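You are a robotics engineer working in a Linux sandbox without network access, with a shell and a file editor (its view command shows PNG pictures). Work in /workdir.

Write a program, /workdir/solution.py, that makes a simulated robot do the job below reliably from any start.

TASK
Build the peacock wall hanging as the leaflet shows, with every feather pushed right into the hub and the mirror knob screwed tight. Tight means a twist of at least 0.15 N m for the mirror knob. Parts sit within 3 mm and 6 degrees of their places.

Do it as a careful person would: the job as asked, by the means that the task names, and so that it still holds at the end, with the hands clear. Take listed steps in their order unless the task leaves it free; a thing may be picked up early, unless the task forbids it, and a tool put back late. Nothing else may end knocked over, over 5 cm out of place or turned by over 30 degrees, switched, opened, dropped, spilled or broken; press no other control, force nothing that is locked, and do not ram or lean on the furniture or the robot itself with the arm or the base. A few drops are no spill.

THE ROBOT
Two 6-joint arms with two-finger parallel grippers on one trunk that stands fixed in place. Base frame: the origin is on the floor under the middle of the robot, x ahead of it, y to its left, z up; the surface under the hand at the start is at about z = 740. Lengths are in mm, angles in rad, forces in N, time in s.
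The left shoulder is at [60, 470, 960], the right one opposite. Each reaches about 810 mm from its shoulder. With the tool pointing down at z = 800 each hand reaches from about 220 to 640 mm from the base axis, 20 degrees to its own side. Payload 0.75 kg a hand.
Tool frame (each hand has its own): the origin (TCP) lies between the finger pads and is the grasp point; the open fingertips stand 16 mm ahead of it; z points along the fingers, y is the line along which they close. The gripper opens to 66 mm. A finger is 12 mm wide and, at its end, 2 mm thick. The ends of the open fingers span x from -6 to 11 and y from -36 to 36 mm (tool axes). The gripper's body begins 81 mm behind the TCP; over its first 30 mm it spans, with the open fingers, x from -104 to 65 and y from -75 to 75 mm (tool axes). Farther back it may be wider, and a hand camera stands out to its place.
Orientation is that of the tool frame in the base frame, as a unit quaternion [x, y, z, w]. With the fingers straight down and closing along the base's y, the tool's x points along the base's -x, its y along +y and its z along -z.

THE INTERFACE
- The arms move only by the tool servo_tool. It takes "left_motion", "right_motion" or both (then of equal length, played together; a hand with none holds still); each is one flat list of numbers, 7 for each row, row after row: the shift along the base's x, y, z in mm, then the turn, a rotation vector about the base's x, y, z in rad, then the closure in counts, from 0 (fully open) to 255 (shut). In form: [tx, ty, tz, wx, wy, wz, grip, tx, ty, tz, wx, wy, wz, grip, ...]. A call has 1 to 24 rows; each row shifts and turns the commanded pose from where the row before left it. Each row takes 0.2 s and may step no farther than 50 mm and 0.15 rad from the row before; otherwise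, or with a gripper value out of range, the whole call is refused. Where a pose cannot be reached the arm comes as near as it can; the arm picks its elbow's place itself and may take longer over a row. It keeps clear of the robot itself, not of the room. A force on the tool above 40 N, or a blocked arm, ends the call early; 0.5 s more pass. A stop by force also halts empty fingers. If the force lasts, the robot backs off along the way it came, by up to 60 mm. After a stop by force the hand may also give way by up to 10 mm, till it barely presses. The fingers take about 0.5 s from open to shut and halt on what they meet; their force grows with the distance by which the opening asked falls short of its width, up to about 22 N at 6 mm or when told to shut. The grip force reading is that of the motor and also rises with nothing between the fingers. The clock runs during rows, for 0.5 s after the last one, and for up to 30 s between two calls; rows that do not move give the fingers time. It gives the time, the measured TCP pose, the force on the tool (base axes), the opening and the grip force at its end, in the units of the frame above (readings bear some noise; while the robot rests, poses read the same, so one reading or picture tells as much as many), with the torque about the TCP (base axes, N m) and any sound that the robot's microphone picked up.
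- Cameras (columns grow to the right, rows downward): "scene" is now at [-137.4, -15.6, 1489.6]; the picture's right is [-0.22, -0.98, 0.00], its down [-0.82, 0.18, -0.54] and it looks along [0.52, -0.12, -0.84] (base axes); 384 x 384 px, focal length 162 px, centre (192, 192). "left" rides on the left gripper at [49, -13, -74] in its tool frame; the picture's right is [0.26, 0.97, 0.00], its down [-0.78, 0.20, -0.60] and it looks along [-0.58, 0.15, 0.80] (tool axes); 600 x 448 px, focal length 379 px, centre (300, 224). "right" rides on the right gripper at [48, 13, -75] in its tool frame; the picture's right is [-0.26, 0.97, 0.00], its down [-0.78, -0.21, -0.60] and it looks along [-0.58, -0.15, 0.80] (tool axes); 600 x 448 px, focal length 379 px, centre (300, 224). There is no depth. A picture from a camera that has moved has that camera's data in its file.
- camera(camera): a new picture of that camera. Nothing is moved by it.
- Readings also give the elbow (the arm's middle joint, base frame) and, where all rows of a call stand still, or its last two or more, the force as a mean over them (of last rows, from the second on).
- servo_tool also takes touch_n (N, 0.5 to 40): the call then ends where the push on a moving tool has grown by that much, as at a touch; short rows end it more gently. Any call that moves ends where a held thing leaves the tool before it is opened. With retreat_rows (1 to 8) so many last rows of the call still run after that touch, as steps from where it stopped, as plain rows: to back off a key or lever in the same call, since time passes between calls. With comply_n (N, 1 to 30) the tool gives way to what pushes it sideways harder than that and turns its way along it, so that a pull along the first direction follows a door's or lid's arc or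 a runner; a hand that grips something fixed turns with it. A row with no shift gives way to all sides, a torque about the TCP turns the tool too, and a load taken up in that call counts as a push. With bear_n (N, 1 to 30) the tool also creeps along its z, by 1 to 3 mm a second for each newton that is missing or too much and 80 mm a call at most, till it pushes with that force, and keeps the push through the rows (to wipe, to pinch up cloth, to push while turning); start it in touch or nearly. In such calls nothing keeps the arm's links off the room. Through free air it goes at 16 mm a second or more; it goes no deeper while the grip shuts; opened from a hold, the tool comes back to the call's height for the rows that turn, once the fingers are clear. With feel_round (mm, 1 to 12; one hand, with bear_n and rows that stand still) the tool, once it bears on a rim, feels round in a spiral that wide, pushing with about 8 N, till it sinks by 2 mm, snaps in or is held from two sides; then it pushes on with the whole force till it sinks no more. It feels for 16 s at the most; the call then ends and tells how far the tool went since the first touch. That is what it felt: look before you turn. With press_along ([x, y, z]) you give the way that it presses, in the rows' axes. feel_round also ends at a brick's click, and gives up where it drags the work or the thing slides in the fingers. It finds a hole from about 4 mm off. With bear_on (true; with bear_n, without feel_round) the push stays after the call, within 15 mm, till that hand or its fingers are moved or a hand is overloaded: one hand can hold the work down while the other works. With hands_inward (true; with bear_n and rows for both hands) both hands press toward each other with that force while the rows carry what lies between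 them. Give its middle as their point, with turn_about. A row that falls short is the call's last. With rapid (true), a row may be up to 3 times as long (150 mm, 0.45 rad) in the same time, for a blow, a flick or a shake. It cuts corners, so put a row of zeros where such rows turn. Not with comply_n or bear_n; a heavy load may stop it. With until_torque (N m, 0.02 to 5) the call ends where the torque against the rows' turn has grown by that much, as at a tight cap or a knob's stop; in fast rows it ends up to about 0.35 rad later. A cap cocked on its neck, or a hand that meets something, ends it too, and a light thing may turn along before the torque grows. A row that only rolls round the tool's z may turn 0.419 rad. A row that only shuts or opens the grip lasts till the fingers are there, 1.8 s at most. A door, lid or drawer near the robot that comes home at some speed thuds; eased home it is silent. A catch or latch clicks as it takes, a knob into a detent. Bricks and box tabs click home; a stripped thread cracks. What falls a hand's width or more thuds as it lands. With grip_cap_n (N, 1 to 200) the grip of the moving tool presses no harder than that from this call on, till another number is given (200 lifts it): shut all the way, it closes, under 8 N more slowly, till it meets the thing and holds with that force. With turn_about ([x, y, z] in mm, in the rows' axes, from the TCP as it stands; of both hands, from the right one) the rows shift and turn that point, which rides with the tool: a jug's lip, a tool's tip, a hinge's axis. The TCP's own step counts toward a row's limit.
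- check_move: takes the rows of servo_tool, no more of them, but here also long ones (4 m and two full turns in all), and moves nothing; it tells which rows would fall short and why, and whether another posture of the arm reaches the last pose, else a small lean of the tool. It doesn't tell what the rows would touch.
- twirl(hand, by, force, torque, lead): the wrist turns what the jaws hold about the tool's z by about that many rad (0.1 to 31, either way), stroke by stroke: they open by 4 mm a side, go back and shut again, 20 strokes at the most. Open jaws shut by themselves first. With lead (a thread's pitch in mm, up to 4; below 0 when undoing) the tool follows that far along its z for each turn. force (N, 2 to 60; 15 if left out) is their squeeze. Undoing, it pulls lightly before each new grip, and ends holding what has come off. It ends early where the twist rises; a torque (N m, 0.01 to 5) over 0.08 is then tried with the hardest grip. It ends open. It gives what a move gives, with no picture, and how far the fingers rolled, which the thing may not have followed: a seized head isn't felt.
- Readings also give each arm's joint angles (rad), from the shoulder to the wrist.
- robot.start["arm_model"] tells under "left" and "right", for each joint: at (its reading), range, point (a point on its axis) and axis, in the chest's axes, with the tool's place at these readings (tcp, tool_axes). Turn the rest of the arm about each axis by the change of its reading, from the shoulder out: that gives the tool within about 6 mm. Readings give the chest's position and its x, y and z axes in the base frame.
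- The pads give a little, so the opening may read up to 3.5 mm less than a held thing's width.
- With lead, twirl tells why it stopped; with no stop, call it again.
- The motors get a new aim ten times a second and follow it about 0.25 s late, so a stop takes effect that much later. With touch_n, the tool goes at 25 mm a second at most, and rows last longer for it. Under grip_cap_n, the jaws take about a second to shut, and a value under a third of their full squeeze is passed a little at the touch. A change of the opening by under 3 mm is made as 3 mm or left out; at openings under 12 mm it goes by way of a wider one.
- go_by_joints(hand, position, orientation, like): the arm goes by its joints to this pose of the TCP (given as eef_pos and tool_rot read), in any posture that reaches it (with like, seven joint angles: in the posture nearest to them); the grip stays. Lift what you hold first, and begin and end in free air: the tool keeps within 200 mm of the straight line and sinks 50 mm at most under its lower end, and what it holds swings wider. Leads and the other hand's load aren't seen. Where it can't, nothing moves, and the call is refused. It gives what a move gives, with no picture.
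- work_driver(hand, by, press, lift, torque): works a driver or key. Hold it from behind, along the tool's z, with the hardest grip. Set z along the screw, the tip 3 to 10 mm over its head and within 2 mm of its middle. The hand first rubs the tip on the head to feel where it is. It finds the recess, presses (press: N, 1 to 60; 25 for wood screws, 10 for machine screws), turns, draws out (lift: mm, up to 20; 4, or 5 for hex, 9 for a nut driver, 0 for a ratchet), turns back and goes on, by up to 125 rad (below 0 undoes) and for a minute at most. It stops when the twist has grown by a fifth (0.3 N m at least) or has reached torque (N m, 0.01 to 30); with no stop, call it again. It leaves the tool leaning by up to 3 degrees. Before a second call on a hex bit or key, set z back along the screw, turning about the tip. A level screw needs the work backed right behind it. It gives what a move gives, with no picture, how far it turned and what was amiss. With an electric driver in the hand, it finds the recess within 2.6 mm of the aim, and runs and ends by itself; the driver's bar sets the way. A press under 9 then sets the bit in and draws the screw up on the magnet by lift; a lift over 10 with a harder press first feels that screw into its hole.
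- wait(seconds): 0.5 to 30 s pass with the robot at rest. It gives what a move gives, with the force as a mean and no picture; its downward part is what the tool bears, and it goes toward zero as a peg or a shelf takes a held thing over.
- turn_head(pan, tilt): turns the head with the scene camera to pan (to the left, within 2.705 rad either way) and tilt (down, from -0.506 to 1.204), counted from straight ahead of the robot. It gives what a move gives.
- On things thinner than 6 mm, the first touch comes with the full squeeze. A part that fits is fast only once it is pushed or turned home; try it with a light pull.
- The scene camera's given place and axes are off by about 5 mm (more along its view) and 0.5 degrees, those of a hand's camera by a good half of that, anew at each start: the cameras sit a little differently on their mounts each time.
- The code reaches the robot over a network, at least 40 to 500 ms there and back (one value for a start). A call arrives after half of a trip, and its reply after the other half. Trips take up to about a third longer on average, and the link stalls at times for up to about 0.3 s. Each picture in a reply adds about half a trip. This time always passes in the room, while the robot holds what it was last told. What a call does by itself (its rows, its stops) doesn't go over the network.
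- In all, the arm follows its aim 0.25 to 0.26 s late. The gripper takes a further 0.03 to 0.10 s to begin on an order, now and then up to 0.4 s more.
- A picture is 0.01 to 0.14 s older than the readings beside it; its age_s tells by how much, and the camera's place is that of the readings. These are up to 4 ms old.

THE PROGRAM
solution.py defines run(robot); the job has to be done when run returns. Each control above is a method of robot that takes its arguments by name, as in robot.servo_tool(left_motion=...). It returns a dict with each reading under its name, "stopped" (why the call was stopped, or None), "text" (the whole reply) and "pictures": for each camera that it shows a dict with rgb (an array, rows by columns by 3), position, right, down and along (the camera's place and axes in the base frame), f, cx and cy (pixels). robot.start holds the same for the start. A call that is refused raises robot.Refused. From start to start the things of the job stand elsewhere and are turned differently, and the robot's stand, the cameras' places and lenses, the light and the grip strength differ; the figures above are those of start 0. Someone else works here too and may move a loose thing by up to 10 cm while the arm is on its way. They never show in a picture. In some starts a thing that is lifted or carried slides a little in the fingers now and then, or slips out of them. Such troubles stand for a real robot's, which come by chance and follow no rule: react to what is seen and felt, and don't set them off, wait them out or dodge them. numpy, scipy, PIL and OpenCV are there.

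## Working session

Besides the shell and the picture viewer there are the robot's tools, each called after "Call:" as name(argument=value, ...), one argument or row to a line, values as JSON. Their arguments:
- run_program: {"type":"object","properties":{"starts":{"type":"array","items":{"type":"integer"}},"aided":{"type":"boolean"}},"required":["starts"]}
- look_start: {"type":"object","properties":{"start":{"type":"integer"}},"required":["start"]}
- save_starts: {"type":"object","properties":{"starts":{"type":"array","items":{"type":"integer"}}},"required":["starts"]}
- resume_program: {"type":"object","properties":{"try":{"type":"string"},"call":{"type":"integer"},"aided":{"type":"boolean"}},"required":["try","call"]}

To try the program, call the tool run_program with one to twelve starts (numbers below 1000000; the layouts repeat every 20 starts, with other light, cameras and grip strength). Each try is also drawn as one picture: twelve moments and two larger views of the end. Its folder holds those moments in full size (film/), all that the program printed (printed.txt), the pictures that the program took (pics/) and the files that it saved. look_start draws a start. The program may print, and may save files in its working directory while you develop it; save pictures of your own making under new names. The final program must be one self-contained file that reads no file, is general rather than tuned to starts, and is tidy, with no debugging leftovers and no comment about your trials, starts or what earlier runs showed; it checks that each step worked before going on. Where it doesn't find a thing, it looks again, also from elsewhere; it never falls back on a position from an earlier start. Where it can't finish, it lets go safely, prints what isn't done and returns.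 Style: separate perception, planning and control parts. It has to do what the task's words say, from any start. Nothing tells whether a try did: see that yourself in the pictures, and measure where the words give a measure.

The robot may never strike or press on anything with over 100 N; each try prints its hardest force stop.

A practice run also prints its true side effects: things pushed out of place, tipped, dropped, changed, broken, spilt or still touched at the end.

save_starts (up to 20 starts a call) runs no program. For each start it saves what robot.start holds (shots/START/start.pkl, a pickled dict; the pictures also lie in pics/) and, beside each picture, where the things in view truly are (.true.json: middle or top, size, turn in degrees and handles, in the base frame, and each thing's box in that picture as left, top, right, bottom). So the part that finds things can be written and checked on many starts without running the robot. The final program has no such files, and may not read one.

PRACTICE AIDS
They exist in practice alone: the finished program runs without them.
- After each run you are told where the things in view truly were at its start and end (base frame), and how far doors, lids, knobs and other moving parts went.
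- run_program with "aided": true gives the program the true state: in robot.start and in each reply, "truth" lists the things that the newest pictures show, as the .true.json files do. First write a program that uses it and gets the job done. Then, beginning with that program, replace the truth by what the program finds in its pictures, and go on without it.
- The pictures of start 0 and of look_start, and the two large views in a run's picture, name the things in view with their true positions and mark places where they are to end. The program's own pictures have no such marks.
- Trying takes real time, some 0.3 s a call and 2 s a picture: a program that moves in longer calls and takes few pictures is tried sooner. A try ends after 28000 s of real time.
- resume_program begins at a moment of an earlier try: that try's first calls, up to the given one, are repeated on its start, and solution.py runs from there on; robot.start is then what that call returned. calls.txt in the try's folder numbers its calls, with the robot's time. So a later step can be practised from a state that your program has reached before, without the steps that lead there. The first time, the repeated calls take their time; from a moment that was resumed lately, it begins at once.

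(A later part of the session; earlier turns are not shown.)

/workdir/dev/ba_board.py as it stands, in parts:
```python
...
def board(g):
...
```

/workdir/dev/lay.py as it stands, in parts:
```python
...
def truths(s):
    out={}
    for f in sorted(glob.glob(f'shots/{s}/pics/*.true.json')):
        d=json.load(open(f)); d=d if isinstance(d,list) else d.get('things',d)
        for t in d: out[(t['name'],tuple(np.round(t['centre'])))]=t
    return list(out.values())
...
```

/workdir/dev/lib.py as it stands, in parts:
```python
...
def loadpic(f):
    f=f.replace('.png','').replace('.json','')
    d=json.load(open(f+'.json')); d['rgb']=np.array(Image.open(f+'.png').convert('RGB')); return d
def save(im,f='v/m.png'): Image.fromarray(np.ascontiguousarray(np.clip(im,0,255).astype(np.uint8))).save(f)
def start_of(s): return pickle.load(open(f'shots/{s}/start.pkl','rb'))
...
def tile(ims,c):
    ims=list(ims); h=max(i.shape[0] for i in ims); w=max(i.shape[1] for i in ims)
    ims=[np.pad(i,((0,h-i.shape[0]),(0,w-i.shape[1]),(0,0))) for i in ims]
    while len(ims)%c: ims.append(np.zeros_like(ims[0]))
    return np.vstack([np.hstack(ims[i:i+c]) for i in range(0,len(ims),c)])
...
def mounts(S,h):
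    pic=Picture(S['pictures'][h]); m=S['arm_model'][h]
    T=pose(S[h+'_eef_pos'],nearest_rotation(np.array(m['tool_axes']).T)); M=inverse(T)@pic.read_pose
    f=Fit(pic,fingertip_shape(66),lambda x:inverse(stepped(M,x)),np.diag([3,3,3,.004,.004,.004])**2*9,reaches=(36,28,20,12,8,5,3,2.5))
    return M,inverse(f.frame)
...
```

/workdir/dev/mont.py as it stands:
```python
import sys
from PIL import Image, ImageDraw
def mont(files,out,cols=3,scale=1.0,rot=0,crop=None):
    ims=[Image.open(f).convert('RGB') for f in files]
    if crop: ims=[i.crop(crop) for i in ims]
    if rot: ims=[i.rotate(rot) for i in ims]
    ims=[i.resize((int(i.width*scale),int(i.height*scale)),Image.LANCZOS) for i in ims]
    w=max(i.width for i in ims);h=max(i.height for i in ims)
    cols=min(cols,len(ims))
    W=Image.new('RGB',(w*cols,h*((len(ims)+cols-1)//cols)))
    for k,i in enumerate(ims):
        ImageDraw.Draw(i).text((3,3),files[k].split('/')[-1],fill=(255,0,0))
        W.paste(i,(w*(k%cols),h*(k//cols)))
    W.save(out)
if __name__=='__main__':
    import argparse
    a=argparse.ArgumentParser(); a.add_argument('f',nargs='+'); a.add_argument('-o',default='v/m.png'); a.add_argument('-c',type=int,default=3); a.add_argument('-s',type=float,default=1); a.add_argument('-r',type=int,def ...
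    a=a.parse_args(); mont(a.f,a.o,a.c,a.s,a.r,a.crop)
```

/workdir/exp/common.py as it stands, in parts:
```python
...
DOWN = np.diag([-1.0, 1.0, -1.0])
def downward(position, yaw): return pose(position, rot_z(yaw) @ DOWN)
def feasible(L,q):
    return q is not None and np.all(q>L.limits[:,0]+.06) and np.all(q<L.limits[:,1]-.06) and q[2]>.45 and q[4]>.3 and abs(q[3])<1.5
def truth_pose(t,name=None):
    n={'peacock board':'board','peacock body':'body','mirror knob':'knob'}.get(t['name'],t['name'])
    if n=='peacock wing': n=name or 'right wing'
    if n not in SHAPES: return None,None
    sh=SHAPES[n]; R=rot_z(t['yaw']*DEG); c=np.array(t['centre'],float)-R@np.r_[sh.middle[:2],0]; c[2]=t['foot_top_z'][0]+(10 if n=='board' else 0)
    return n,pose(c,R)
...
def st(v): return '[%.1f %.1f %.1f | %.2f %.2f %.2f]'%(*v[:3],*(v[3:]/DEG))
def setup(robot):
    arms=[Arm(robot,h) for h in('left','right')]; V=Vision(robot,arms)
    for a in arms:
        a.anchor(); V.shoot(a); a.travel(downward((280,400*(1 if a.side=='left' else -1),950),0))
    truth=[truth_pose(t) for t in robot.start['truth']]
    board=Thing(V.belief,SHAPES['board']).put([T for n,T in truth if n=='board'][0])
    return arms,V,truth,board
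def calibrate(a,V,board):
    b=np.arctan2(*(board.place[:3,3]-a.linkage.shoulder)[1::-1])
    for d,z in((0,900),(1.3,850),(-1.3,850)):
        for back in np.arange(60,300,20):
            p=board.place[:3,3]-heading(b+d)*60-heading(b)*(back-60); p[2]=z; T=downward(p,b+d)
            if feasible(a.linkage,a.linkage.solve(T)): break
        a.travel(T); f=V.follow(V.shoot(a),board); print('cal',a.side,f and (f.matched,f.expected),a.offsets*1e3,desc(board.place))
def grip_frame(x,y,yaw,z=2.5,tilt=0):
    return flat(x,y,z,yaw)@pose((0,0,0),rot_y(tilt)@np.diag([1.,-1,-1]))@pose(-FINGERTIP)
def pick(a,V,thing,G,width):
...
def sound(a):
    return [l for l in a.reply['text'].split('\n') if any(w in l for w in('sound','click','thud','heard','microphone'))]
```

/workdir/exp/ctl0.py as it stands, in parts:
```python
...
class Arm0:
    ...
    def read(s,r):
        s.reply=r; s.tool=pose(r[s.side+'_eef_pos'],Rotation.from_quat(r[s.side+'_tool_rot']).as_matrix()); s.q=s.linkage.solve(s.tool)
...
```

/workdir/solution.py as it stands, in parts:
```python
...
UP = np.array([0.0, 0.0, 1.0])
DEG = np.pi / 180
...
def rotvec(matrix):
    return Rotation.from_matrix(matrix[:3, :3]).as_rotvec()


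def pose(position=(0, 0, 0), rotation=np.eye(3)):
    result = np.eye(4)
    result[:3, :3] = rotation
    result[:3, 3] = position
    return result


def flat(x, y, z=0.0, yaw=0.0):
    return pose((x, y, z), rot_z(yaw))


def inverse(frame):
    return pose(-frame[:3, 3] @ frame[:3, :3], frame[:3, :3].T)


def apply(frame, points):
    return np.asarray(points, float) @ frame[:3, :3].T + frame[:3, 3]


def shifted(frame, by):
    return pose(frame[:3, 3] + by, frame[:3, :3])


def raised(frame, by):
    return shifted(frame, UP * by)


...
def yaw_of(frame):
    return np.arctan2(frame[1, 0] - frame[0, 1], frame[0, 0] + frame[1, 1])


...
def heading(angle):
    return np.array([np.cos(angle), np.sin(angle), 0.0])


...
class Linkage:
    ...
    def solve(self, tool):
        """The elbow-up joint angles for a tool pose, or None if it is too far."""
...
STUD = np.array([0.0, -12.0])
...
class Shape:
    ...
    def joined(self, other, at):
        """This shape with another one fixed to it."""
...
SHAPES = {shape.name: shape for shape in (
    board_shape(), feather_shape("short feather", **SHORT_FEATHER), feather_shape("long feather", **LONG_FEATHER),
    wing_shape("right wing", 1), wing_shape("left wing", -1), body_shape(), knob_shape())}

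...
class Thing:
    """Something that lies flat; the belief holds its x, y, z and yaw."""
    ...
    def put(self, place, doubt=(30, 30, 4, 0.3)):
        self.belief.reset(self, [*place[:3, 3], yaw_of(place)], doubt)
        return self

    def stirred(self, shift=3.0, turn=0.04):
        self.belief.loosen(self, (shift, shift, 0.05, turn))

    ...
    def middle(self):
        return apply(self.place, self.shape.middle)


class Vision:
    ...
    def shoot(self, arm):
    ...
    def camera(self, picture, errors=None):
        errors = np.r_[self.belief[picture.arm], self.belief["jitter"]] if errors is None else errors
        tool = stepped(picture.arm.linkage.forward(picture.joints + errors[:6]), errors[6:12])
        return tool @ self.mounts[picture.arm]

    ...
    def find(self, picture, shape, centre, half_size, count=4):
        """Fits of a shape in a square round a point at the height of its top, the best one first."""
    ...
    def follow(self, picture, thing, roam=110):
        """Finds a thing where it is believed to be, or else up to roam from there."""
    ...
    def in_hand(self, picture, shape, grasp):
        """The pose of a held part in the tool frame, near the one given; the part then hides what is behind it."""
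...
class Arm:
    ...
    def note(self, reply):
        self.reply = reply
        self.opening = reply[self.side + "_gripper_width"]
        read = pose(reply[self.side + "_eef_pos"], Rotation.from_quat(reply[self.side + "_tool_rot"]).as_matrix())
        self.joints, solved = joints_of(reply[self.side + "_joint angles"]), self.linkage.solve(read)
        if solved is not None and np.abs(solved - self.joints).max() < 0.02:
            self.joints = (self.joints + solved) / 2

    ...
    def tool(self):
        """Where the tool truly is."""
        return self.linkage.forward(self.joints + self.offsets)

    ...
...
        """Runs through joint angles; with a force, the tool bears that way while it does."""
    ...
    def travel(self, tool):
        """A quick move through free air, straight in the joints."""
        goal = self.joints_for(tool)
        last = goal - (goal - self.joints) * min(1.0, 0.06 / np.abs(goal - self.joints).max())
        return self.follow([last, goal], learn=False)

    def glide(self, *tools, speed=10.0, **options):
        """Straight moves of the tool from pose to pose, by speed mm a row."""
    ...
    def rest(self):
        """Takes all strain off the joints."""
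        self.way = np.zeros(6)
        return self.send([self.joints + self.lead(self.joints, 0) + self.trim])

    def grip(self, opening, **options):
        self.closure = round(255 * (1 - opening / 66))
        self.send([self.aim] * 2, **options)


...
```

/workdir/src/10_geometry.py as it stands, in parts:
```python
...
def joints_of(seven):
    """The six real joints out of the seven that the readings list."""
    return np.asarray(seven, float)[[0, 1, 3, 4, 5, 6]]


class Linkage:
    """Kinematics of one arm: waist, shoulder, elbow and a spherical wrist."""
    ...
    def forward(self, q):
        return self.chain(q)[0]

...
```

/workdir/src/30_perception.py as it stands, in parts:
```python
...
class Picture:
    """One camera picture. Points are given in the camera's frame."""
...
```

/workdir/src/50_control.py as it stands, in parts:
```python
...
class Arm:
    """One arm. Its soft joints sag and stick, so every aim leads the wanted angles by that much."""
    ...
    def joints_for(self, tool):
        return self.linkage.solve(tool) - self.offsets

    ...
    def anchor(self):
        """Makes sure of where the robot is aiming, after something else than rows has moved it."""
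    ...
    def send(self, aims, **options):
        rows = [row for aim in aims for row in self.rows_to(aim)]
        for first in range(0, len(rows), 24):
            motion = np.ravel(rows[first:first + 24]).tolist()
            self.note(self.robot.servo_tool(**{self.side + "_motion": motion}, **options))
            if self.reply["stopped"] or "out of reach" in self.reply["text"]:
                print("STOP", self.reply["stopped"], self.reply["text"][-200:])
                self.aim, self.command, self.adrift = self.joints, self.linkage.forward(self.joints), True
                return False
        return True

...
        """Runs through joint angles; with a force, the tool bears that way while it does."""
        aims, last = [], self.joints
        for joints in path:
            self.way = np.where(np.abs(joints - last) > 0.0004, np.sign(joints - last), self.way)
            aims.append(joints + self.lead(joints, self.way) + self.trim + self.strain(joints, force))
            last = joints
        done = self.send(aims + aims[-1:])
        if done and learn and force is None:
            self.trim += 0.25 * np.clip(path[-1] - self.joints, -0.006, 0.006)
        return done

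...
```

```bash
cd /workdir && python3 - <<'E'
exec(open('dev/lib.py').read())
for n in('right wing','body'):
    o=SHAPES[n].outline; m=cv2.moments(np.float32(o)); print(n,m['m10']/m['m00'],m['m01']/m['m00'])
    for a in range(0,180,10) if n!='body' else (0,):
        d=heading(a*DEG)[:2]; t=heading(a*DEG+np.pi/2)[:2]; p=o@d; i,j=p.argmin(),p.argmax()
        if np.ptp(p)<58: print(a,'w %.1f'%np.ptp(p),o[i],o[j],'skew %.1f'%((o[j]-o[i])@t),(o[i]+o[j])/2)
E
cat > exp/i.py <<'E'
def run(robot):
    (L,R),V,truth,board=setup(robot); calibrate(R,V,board); a=R
    def choose(T,seat,Gs):
        for G in Gs:
            if all(feasible(a.linkage,a.linkage.solve(X)) for X in(T@G,raised(T@G,85),board.place@seat@G,raised(board.place@seat@G,50))): return G
    def place(sh,T,Gs,width,zs,top):
        seat=pose((0,0,zs)); G=choose(T,seat,Gs); th=Thing(V.belief,sh).put(T); H=pick(a,V,th,G,width)
        goal=lambda z: board.place@pose((0,0,z))@inverse(H)
        rel=lambda: inverse(board.place)@a.tool@H
        def state(tag):
            r=rel(); print(tag,st(np.r_[apply(r,sh.middle)-sh.middle,rotvec(r)]),a.opening,*sound(a))
        def seen(tag):
            nonlocal H
            board.stirred(1,.01); p=V.shoot(a); H,f=V.in_hand(p,sh,H); g=V.follow(p,board); state('  seen %d %s'%(f.matched,g and g.matched))
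        a.travel(goal(70)); a.glide(goal(50),learn=True); seen('')
        for attempt in range(4):
            a.glide(goal(top+6),speed=4,learn=True); seen('hover')
            a.glide(goal(top-5),speed=2); state('down'); seen('')
            if apply(rel(),sh.middle)[2]-sh.middle[2]<top-2.5: break
        return goal,state,seen,lambda:H
    def release(opening):
        a.rest(); a.grip(opening); a.glide(raised(a.tool,25),raised(a.tool,60),speed=8); a.grip(66)
    for n,T in truth:
        if n!='right wing': continue
        c=apply(T,SHAPES[n].middle); b=np.arctan2(*(c-a.linkage.shoulder)[1::-1]); a.travel(downward(c+UP*120,b)); p=V.shoot(a)
        f=max((f for m in('right wing','left wing') for f in V.find(p,SHAPES[m],c,70)),key=lambda f:f.share*f.matched); s=1 if f.shape.name[0]=='r' else -1; print(f.shape.name,f.matched,f.expected)
        T=flat(*f.place[:2,3],745,yaw_of(f.place))
        goal,state,seen,H=place(f.shape,T,[grip_frame(26*s,-15,np.pi/2+s*37*DEG+k) for k in(0,np.pi)],40,14.6,23.6)
        a.glide(goal(14),speed=2); state('seat')
        for F in(2,5): a.glide(goal(14),speed=2,force=-UP*F); state('push')
        seen(''); release(48); board.shape=board.shape.joined(f.shape,pose((0,0,14.6))); V.follow(V.shoot(a),board)
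    T=[T for n,T in truth if n=='body'][0]; sh=SHAPES['body']
    goal,state,seen,H=place(sh,T,[grip_frame(0,-13,k) for k in(-np.pi/2,np.pi/2)],40,24.6,43)
    a.glide(goal(35),speed=2); seen(''); a.glide(goal(24),speed=2); state('seat')
    for F in(2,5): a.glide(goal(24),speed=2,force=-UP*F); state('push')
    seen(''); release(50); board.shape=board.shape.joined(sh,pose((0,0,24.6))); V.follow(V.shoot(a),board)
    T=[T for n,T in truth if n=='knob'][0]; sh=SHAPES['knob']; b=np.arctan2(*(T[:3,3]-a.linkage.shoulder)[1::-1]); T=flat(*T[:3,3],b+np.pi)
    G=grip_frame(3.3,0,0,z=4); H=pick(a,V,Thing(V.belief,sh).put(T),G,27); print(H[:3,3])
    stud=lambda: apply(board.place,(*STUD,0)); b=np.arctan2(*(stud()-a.linkage.shoulder)[1::-1])
    goal=lambda z: shifted(downward(stud()+UP*z,b),-downward((0,0,0),b)[:3,:3]@H[:3,3])
    def state(tag): print(tag,apply(a.tool,H[:3,3])-stud(),a.opening,a.joints[5],*sound(a))
    a.travel(goal(80)); a.glide(goal(60),learn=True); p=V.shoot(a); H,f=V.in_hand(p,sh,H); g=V.follow(p,board); print(f.matched,g and g.matched,H[:3,3])
    a.glide(goal(51),speed=4,learn=True); state('hover'); a.glide(goal(38),speed=2); state('down'); V.shoot(a)
    a.glide(goal(38),speed=2,force=-UP*2); state('push')
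    for i in range(3):
        a.note(robot.twirl(hand='right',by=20,force=15,torque=.25,lead=1.25)); state('twirl'); print(a.reply['stopped'],a.reply['text'].split('head pan')[-1]); V.shoot(a)
E
cat src/*.py exp/common.py exp/i.py > solution.py
```

```text
right wing 29.90244189327026 -16.764334993941187
0 w 52.0 [ 5.5 -5.4] [ 57.5 -41.9] skew -36.5 [ 31.5  -23.65]
10 w 46.1 [  5.6 -12.7] [ 56.5 -35.8] skew -31.6 [ 31.05 -24.25]
20 w 41.5 [  7.  -19.1] [ 54.2 -27.5] skew -24.0 [ 30.6 -23.3]
30 w 40.1 [ 10.  -25.9] [45.2 -6.7] skew -1.0 [ 27.6 -16.3]
40 w 40.4 [ 13.8 -30.8] [39.5  1.5] skew 8.2 [ 26.65 -14.65]
50 w 41.4 [ 13.8 -30.8] [33.7  6.6] skew 8.8 [ 23.75 -12.1 ]
60 w 42.6 [ 18.4 -33.8] [33.7  6.6] skew 6.9 [ 26.05 -13.6 ]
70 w 43.9 [ 18.4 -33.8] [28.   9.4] skew 5.8 [ 23.2 -12.2]
80 w 49.6 [ 53.4 -45. ] [21.2 11. ] skew 41.4 [ 37.3 -17. ]
90 w 56.0 [ 53.4 -45. ] [21.2 11. ] skew 32.2 [ 37.3 -17. ]
170 w 57.5 [ 57.5 -41.9] [ 5.5 -5.4] skew -26.9 [ 31.5  -23.65]
body 0.2233326188370245 8.382036818159452
0 w 42.2 [-20.  -13.6] [22.2 58.8] skew 72.4 [ 1.1 22.6]
```

Call:
run_program(
  starts=[13],
  aided=true,
)

```text
start 13: the program ran to its end; ended at 301 s after 133 calls; force stops 0; side effects: pc wing l is still touched; pc wing r is still touched; pc body is still touched; picture: runs/017_start13/film.png
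truly, at the start (base frame, mm): peacock board middle [379.0, -107.0, 766.0], turned -166.0 degrees; long feather middle [259.0, 271.0, 750.0], turned -98.0 degrees; short feather middle [312.0, -330.0, 750.0], turned 151.0 degrees; long feather middle [317.0, 264.0, 750.0], turned -98.0 degrees; short feather middle [292.0, -383.0, 750.0], turned 2.0 degrees; long feather middle [374.0, 256.0, 750.0], turned -98.0 degrees; short feather middle [294.0, -439.0, 750.0], turned 2.0 degrees; long feather middle [432.0, 248.0, 750.0], turned -98.0 degrees; short feather middle [296.0, -495.0, 750.0], turned 2.0 degrees; long feather middle [489.0, 241.0, 750.0], turned -98.0 degrees; peacock wing middle [407.0, -320.0, 750.0], turned 2.0 degrees; peacock wing middle [480.0, -405.0, 750.0], turned -74.0 degrees; peacock body middle [472.0, -472.0, 750.0], turned -88.0 degrees; mirror knob middle [369.0, -475.0, 752.0], turned -88.0 degrees; peacock piece tray middle [393.0, -408.0, 746.0], turned -88.0 degrees; long feather tray middle [374.0, 256.0, 746.0], turned -98.0 degrees
truly, at the end (base frame, mm): peacock board middle [377.0, -108.0, 766.0], turned -165.0 degrees; long feather middle [259.0, 271.0, 750.0], turned -98.0 degrees; short feather middle [312.0, -335.0, 750.0], turned 151.0 degrees; long feather middle [317.0, 264.0, 750.0], turned -98.0 degrees; short feather middle [292.0, -388.0, 750.0], turned 2.0 degrees; long feather middle [374.0, 256.0, 750.0], turned -98.0 degrees; short feather middle [294.0, -444.0, 750.0], turned 2.0 degrees; long feather middle [432.0, 248.0, 750.0], turned -98.0 degrees; short feather middle [296.0, -500.0, 750.0], turned 2.0 degrees; long feather middle [489.0, 241.0, 750.0], turned -98.0 degrees; peacock wing middle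 [392.0, -40.0, 770.0], turned -168.0 degrees; peacock wing middle [331.0, -56.0, 770.0], turned -167.0 degrees; peacock body middle [368.0, -79.0, 780.0], turned -167.0 degrees; mirror knob middle [363.0, -53.0, 797.0], turned -165.0 degrees; long feather tray middle [374.0, 256.0, 746.0], turned -98.0 degrees; peacock piece tray middle [393.0, -412.0, 746.0], turned -88.0 degrees
own [1.0 0.5 17.7 | 0.09 -0.12 0.13] 39.0
  seen 86 80 [0.5 0.3 17.4 | 0.02 0.16 0.19] 39.0
seat [-0.1 -0.6 14.1 | 0.02 -0.11 0.08] 39.0
push [-0.2 -0.5 14.6 | -0.07 0.04 0.02] 39.0
push [-0.0 -0.1 14.5 | -0.00 -0.05 -0.18] 39.0
  seen 87 76 [-0.1 0.2 14.4 | -0.01 -0.11 -0.21] 39.0
right wing 92 97
pick (107, 114) [0.2 1.6 0.3 | 0.02 -0.22 0.20] 39.0 in hand 85 101 [0.2 -1.5 -1.3 | -1.97 1.31 -0.50]
  seen 41 121 [1.0 0.3 49.0 | -0.80 0.06 0.31] 39.0
  seen 46 104 [-0.9 0.2 28.6 | -0.76 -0.07 0.34] 39.0
down [-2.4 -0.7 24.0 | -0.12 0.16 0.29] 39.0
  seen 47 103 [-2.2 -0.3 24.4 | 0.14 0.40 0.13] 39.0
  seen 42 102 [-0.2 -0.9 30.6 | -0.41 0.10 0.31] 39.0
down [-0.0 -0.0 18.0 | 0.10 0.04 0.11] 39.0
  seen 56 81 [-0.1 0.3 18.3 | 0.69 -0.45 0.03] 39.0
seat [-0.5 -0.2 15.0 | 0.52 -0.25 0.04] 39.0
push [-0.5 0.1 15.4 | 0.14 -0.02 0.16] 39.0
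push [-0.8 -0.1 14.4 | -0.05 -0.06 -0.09] 39.0
  seen 54 79 [-0.5 -0.4 14.8 | 0.60 -0.92 0.04] 39.0
pick (159, 187) [0.5 -0.2 0.8 | -0.04 -0.06 0.00] 38.9 in hand 132 170 [0.2 -0.7 0.8 | -0.67 -0.17 -0.17]
  seen 125 137 [-0.3 -0.8 50.8 | -0.10 -0.26 0.11] 38.9
  seen 130 138 [-1.6 -0.3 50.5 | -0.21 0.22 -0.10] 38.9
down [-2.2 0.1 42.6 | -0.18 0.53 -0.07] 38.9
  seen 126 147 [-2.0 -0.2 42.9 | -0.05 0.28 -0.18] 38.9
  seen 127 141 [-0.2 0.5 49.1 | 0.05 -0.19 -0.08] 38.9
down [0.1 -0.0 36.9 | -0.03 -0.03 -0.02] 38.9
  seen 128 148 [0.4 0.1 36.9 | -0.06 -0.12 -0.12] 38.9
  seen 133 146 [0.7 0.6 33.4 | 0.15 -0.34 -0.11] 38.9
seat [0.4 0.6 25.0 | 0.08 -0.09 -0.07] 38.9
push [-0.2 0.0 24.4 | 0.09 -0.19 -0.07] 38.9
push [-0.2 -0.1 24.4 | -0.16 0.11 -0.07] 38.9
  seen 131 154 [-0.0 -0.2 24.7 | -0.25 0.48 -0.10] 38.9
pick (62, 78) [-0.5 0.1 1.7 | 0.03 -0.03 0.10] 26.1 in hand 56 66 [1.4 2.3 -2.8 | -0.73 2.97 0.01]
[ 0.99 -0.63 18.29]
51 181 [ 1.58 -0.42 17.68]
hover [-0.19 -0.32 49.71] 26.1 0.019350767548311526
down [-0.33  0.23 38.95] 25.9 0.019556093113358597
push [ 0.06  0.14 38.17] 25.9 0.02314316539864271
twirl [-3.51 -0.45 35.81] 26.3 3.0586052914116255
the arm has no room for the strokes , tilt: [-0.072, 0.99]
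fingers rolled: 2.67
strokes: 5
stopped: the arm has no room for the strokes
twirl [-3.78 -2.2  34.2 ] 26.3 3.0594971170002703
the arm has no room for the strokes , tilt: [-0.072, 0.99]
fingers rolled: 0.052
strokes: 3
stopped: the arm has no room for the strokes
twirl [ 2.19 -3.14 20.8 ] 57.8 3.059866715466465
the grip shut on nothing , tilt: [-0.072, 0.99]
fingers rolled: 0.0
strokes: 0
stopped: the grip shut on nothing
```

```bash
cd /workdir && head -9 runs/017_start13/printed.txt; tail -14 runs/017_start13/calls.txt; ls runs/017_start13/pics/*.png | tail -30 | xargs -n1 basename | tr '\n' ' '; python3 dev/mont.py $(ls runs/017_start13/pics/*.png | tail -6) -c 3 -s .75
```

```text
cal right (268, 343) [  0.46   0.84   1.63 -30.37  23.49  -1.09] [367.6 -67.1 749.8 | -0.0 -0.0 -167.8]
cal right (263, 285) [  0.39   0.07   1.07 -26.55  21.22 -12.94] [366.8 -65.5 749.9 | -0.0 -0.0 -167.2]
cal right (226, 313) [  0.02  -2.3    3.24 -27.21  26.67 -21.92] [365.7 -67.0 750.8 | -0.0 -0.0 -166.8]
left wing 90 95
pick (108, 111) [0.3 0.2 -0.1 | 0.02 -0.07 -0.05] 39.0 in hand 83 102 [-0.1 1.7 -0.9 | -0.25 0.87 0.42]
  seen 66 66 [-1.0 -0.3 51.0 | -0.38 -0.54 -0.48] 39.0
  seen 72 72 [-0.6 1.4 29.8 | -0.22 0.05 -0.14] 39.0
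down [-2.4 0.6 24.6 | -0.05 0.56 -0.11] 39.0
  seen 77 70 [-2.1 0.6 24.5 | 0.26 0.16 -0.09] 39.0
120 185.1 s camera
121 188.7 s servo_tool
122 190.1 s servo_tool
123 190.3 s camera
124 192.1 s servo_tool
125 194.3 s servo_tool
126 194.6 s camera
127 195.8 s servo_tool
128 223.4 s twirl
129 223.7 s camera
130 254.0 s twirl
131 254.2 s camera
132 300.1 s twirl
133 300.3 s camera
045_right.png 049_right.png 056_right.png 058_right.png 064_right.png 071_right.png 076_right.png 079_right.png 081_right.png 083_right.png 086_right.png 090_right.png 096_right.png 101_right.png 109_right.png 112_right.png 114_right.png 117_right.png 119_right.png 121_right.png 123_right.png 128_right.png 134_right.png 138_right.png 145_right.png 149_right.png 152_right.png 156_right.png 159_right.png 162_right.png 
```

View /workdir/v/m.png

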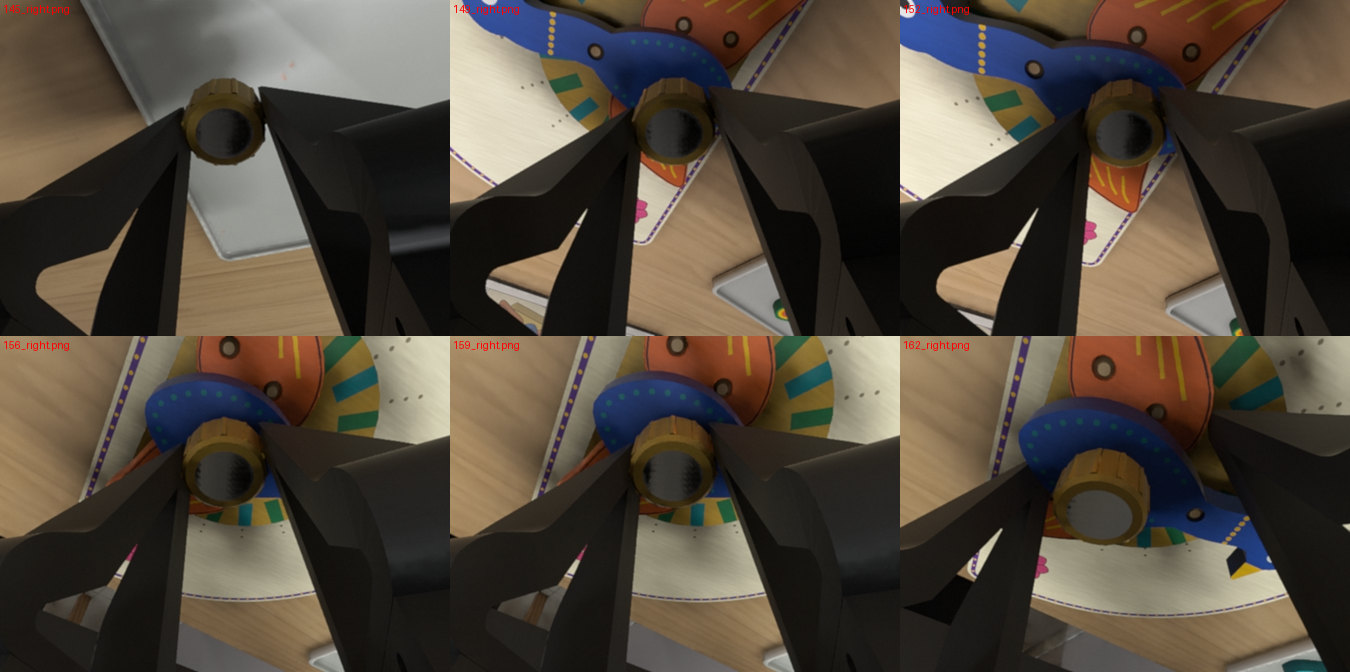

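```bash
cd /workdir && python3 - <<'E'
exec(open('dev/lib.py').read())
S=start_of(13)
open('exp/am.py','w').write('AM='+repr(json.loads(json.dumps(S['arm_model'],default=lambda a:np.asarray(a).tolist())))+'\n')
E
cat > exp/j.py <<'E'
def run(robot):
    robot.start.setdefault('arm_model',AM); a=Arm(robot,'right'); a.offsets=np.array([0.02,-2.3,3.24,-27.2,26.7,-21.9])*1e-3
    T0=a.tool; a.closure=255; a.anchor(); k=np.array([1.58,-.42,17.68]); top=apply(T0,k)+[.19,.32,0]; b=yaw_of(T0@pose(rotation=DOWN)); top[2]-=49.7
    goal=lambda z,turn,k: shifted(downward(top+UP*z,b-turn),-downward((0,0,0),b-turn)[:3,:3]@k)
    def state(tag): print(tag,apply(a.tool,k)-top,a.opening,'q6 %.2f lag %.1f'%(a.joints[5],(a.aim-a.joints)[5]*1e3),a.reply['right_wrist_torque'],*sound(a))
    a.glide(goal(60,0,k)); a.glide(*[goal(52,t,k) for t in(-.9,-1.8,-2.6)],speed=25); a.glide(goal(48,-2.6,k),speed=2); state('hover'); a.glide(goal(38,-2.6,k),speed=2); state('down')
    z=39; dz=0
    for stroke in range(9):
        done=a.follow([a.joints_for(goal(z+dz-1.5-(t+2.6)/6.28,t,k)) for t in np.linspace(-2.5,2.6,46)],until_torque=.2); state('turned %d'%stroke); robot.camera(camera='right')
        if not done: break
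        z-=.83; k=np.array([0,0,17.68]); dz=0
        a.rest(); a.grip(38); a.follow([a.joints_for(goal(z+1,t,k)) for t in np.linspace(2.6,-2.6,38)]); a.grip(0); a.grip(0); state('regrip')
    print(a.reply['stopped']); t=a.joints[5]-T0q if 0 else None
    for i in range(8):
        a.send([a.aim+np.eye(6)[5]*.015]*2); state('more')
    robot.camera(camera='right'); a.rest(); a.grip(40); a.glide(raised(a.tool,60)); robot.camera(camera='right')
E
python3 - <<'E'
s=open('/workdir/src/50_control.py').read()
s=s.replace("def follow(self, path, force=None, learn=False):","def follow(self, path, force=None, learn=False, **options):").replace("done = self.send(aims + aims[-1:])","done = self.send(aims + aims[-1:], **options)")
s=s.replace('print("STOP", self.reply["stopped"], self.reply["text"][-200:])','print("STOP", self.reply["stopped"])')
open('/workdir/src/50_control.py','w').write(s)
E
cat src/*.py exp/common.py exp/am.py exp/j.py > solution.py
```

```text
(no output)
```

Call:
resume_program(
  try="017_start13",
  call=124,
  aided=true,
)

```text
start 13: the program ran to its end; ended at 475 s after 99 calls; force stops 0; side effects: none; picture: runs/018_start13/film.png
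truly, at the start (base frame, mm): peacock board middle [379.0, -107.0, 766.0], turned -166.0 degrees; long feather middle [259.0, 271.0, 750.0], turned -98.0 degrees; short feather middle [312.0, -330.0, 750.0], turned 151.0 degrees; long feather middle [317.0, 264.0, 750.0], turned -98.0 degrees; short feather middle [292.0, -383.0, 750.0], turned 2.0 degrees; long feather middle [374.0, 256.0, 750.0], turned -98.0 degrees; short feather middle [294.0, -439.0, 750.0], turned 2.0 degrees; long feather middle [432.0, 248.0, 750.0], turned -98.0 degrees; short feather middle [296.0, -495.0, 750.0], turned 2.0 degrees; long feather middle [489.0, 241.0, 750.0], turned -98.0 degrees; peacock wing middle [407.0, -320.0, 750.0], turned 2.0 degrees; peacock wing middle [480.0, -405.0, 750.0], turned -74.0 degrees; peacock body middle [472.0, -472.0, 750.0], turned -88.0 degrees; mirror knob middle [369.0, -475.0, 752.0], turned -88.0 degrees; peacock piece tray middle [393.0, -408.0, 746.0], turned -88.0 degrees; long feather tray middle [374.0, 256.0, 746.0], turned -98.0 degrees
truly, at the end (base frame, mm): peacock board middle [269.0, -61.0, 766.0], turned 98.0 degrees; long feather middle [259.0, 271.0, 750.0], turned -98.0 degrees; short feather middle [312.0, -335.0, 750.0], turned 151.0 degrees; long feather middle [317.0, 264.0, 750.0], turned -98.0 degrees; short feather middle [292.0, -388.0, 750.0], turned 2.0 degrees; long feather middle [374.0, 256.0, 750.0], turned -98.0 degrees; short feather middle [294.0, -444.0, 750.0], turned 2.0 degrees; long feather middle [432.0, 248.0, 750.0], turned -98.0 degrees; short feather middle [296.0, -500.0, 750.0], turned 2.0 degrees; long feather middle [489.0, 241.0, 750.0], turned -98.0 degrees; peacock wing middle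 [334.0, -83.0, 770.0], turned 99.0 degrees; peacock wing middle [325.0, -21.0, 770.0], turned 98.0 degrees; peacock body middle [298.0, -55.0, 780.0], turned 98.0 degrees; mirror knob middle [325.0, -53.0, 791.0], turned -10.0 degrees; long feather tray middle [374.0, 256.0, 746.0], turned -98.0 degrees; peacock leaflet middle [739.0, -51.0, 873.0], turned -88.0 degrees
hover [ 0.32 -0.25 46.81] 26.1 q6 -2.59 lag -2.9 [0.0, 0.06, -0.04]
down [ 0.37 -0.1  38.5 ] 26.0 q6 -2.59 lag -1.6 [-0.1, 0.1, -0.03]
turned 0 [ 0.21  0.66 38.04] 26.0 q6 2.61 lag 6.7 [-0.12, -0.05, 0.08]
regrip [ 1.21  1.23 38.23] 24.9 q6 -2.59 lag -2.0 [0.07, -0.09, -0.13]
turned 1 [ 0.42 -1.56 38.16] 24.3 q6 2.61 lag 9.2 [0.02, 0.06, 0.1]
regrip [ 1.99  0.66 37.76] 25.2 q6 -2.59 lag 1.7 [0.22, -0.05, -0.03]
turned 2 [-0.53  2.8  36.06] 24.8 q6 2.62 lag 0.8 [0.0, -0.02, 0.07]
regrip [ 0.29  0.19 41.46] 25.4 q6 -2.59 lag -2.1 [0.03, 0.08, -0.05]
turned 3 [ 0.08  2.4  37.59] 24.8 q6 2.62 lag 3.2 [0.12, -0.12, 0.05]
regrip [ 0.11 -3.82 33.41] 25.9 q6 -2.58 lag -5.7 [0.19, -0.04, 0.0]
turned 4 [-1.34 -1.21 34.26] 25.5 q6 2.62 lag -0.3 [0.12, 0.05, 0.12]
regrip [ 1.65  0.33 35.29] 23.2 q6 -2.59 lag 0.3 [0.0, -0.12, -0.09]
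turned 5 [-1.43  1.25 34.24] 21.4 q6 2.61 lag 4.6 [-0.03, 0.15, 0.12]
regrip [ 3.34  0.48 34.14] 24.3 q6 -2.59 lag -2.0 [-0.12, -0.14, -0.02]
turned 6 [-0.91 -0.52 33.6 ] 24.2 q6 2.60 lag 15.3 [0.03, -0.18, 0.12]
regrip [ 2.51  0.11 33.57] 24.9 q6 -2.59 lag -1.2 [-0.04, 0.13, 0.04]
turned 7 [-0.94 -0.72 33.49] 24.8 q6 2.60 lag 17.5 [0.0, 0.08, 0.2]
regrip [ 5.62 -1.33 33.85] 0.0 q6 -2.59 lag 5.0 [0.1, 0.0, -0.09]
turned 8 [ 0.12 -1.63 34.16] 0.0 q6 2.61 lag 10.1 [-0.02, 0.1, 0.05]
regrip [-0.85  3.93 31.94] 0.0 q6 -2.60 lag 11.8 [-0.05, 0.08, -0.1]
None
more [-0.85  3.93 31.94] 0.0 q6 -2.60 lag 24.8 [0.05, -0.07, 0.09]
more [-0.41  3.64 31.89] 0.0 q6 -2.59 lag 26.8 [0.04, -0.07, 0.12]
more [-0.42  3.63 31.84] 0.0 q6 -2.56 lag 19.6 [0.05, -0.04, 0.08]
more [-0.66  3.29 31.85] 0.0 q6 -2.55 lag 24.1 [0.08, -0.06, 0.09]
more [-1.53  2.13 31.92] 0.0 q6 -2.53 lag 18.1 [0.08, -0.06, 0.09]
more [-0.32  1.46 32.1 ] 0.0 q6 -2.51 lag 15.8 [0.02, 0.06, 0.07]
more [-0.63  2.57 32.18] 0.0 q6 -2.51 lag 21.5 [-0.09, -0.05, 0.11]
more [-1.05  2.   32.19] 0.0 q6 -2.49 lag 22.3 [0.04, -0.07, 0.08]
```

```bash
cd /workdir && python3 dev/mont.py $(ls runs/018_start13/pics/*_right.png | tail -11 | head -8) $(ls runs/018_start13/pics/*_right.png | tail -1) -c 3 -s .62
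```

```text
(no output)
```

View /workdir/v/m.png

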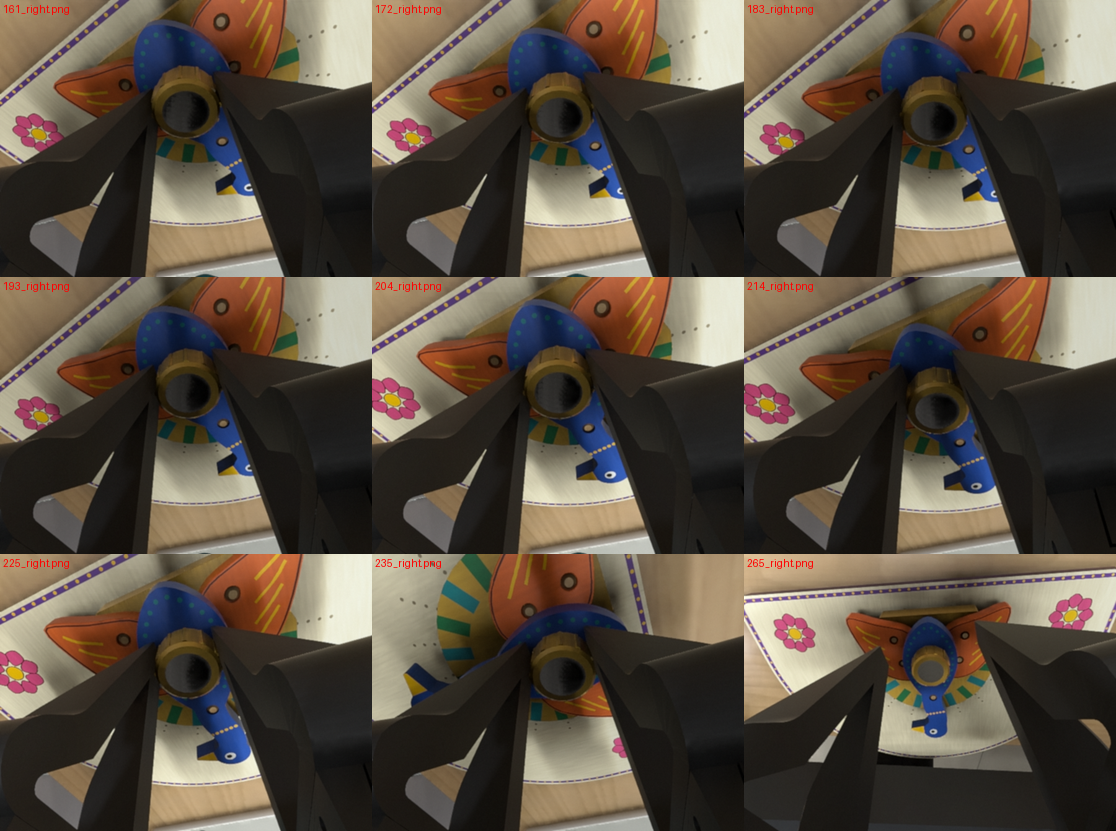

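```bash
cd /workdir && python3 - <<'E'
exec(open('dev/lay.py').read().split("if __name__")[0])
for t in truths(0)+truths(6):
    if 'tray' in t['name'] or 'leaf' in t['name']: print(t)
import subprocess
print(subprocess.run("grep -l leaflet shots/*/pics/*.true.json runs/*/pics/*.json | head -20",shell=True,capture_output=True,text=True).stdout)
S=start_of(0); L=Linkage(S,'right'); p0=Picture(S['pictures']['right']); M=inverse(L.forward(joints_of(S['right_joint angles'])))@p0.read_pose
d=np.array([-18,3,-6,-40,-18,-4])*1e-3
ims=[]
for f in('runs/012_start0/pics/094_right','runs/011_start0/pics/022_right'):
    p=Picture(loadpic(f)); q=L.solve(p.read_pose@inverse(M)); C=L.forward(q+d)@M
    ims.append(p.rgb)
save(tile(ims,2))
E
```

```text
{'name': 'long feather tray', 'centre': [368.0, 246.0, 746.0], 'size': [250.0, 310.0, 12.0], 'yaw': -91.0, 'tilt': 0, 'foot_top_z': [740.0, 752.0], 'box': [95, 172, 148, 229]}
{'name': 'peacock piece tray', 'centre': [400.0, -350.0, 746.0], 'size': [250.0, 310.0, 12.0], 'yaw': -90.0, 'tilt': 0, 'foot_top_z': [740.0, 752.0], 'box': [201, 152, 258, 200]}
{'name': 'peacock piece tray', 'centre': [500.0, -222.0, 746.0], 'size': [250.0, 310.0, 12.0], 'yaw': -92.0, 'tilt': 0, 'foot_top_z': [740.0, 752.0], 'box': [222, 191, 266, 235]}
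{'name': 'long feather tray', 'centre': [479.0, 475.0, 746.0], 'size': [250.0, 310.0, 12.0], 'yaw': -98.0, 'tilt': 0, 'foot_top_z': [740.0, 752.0], 'box': [111, 182, 165, 223]}
```

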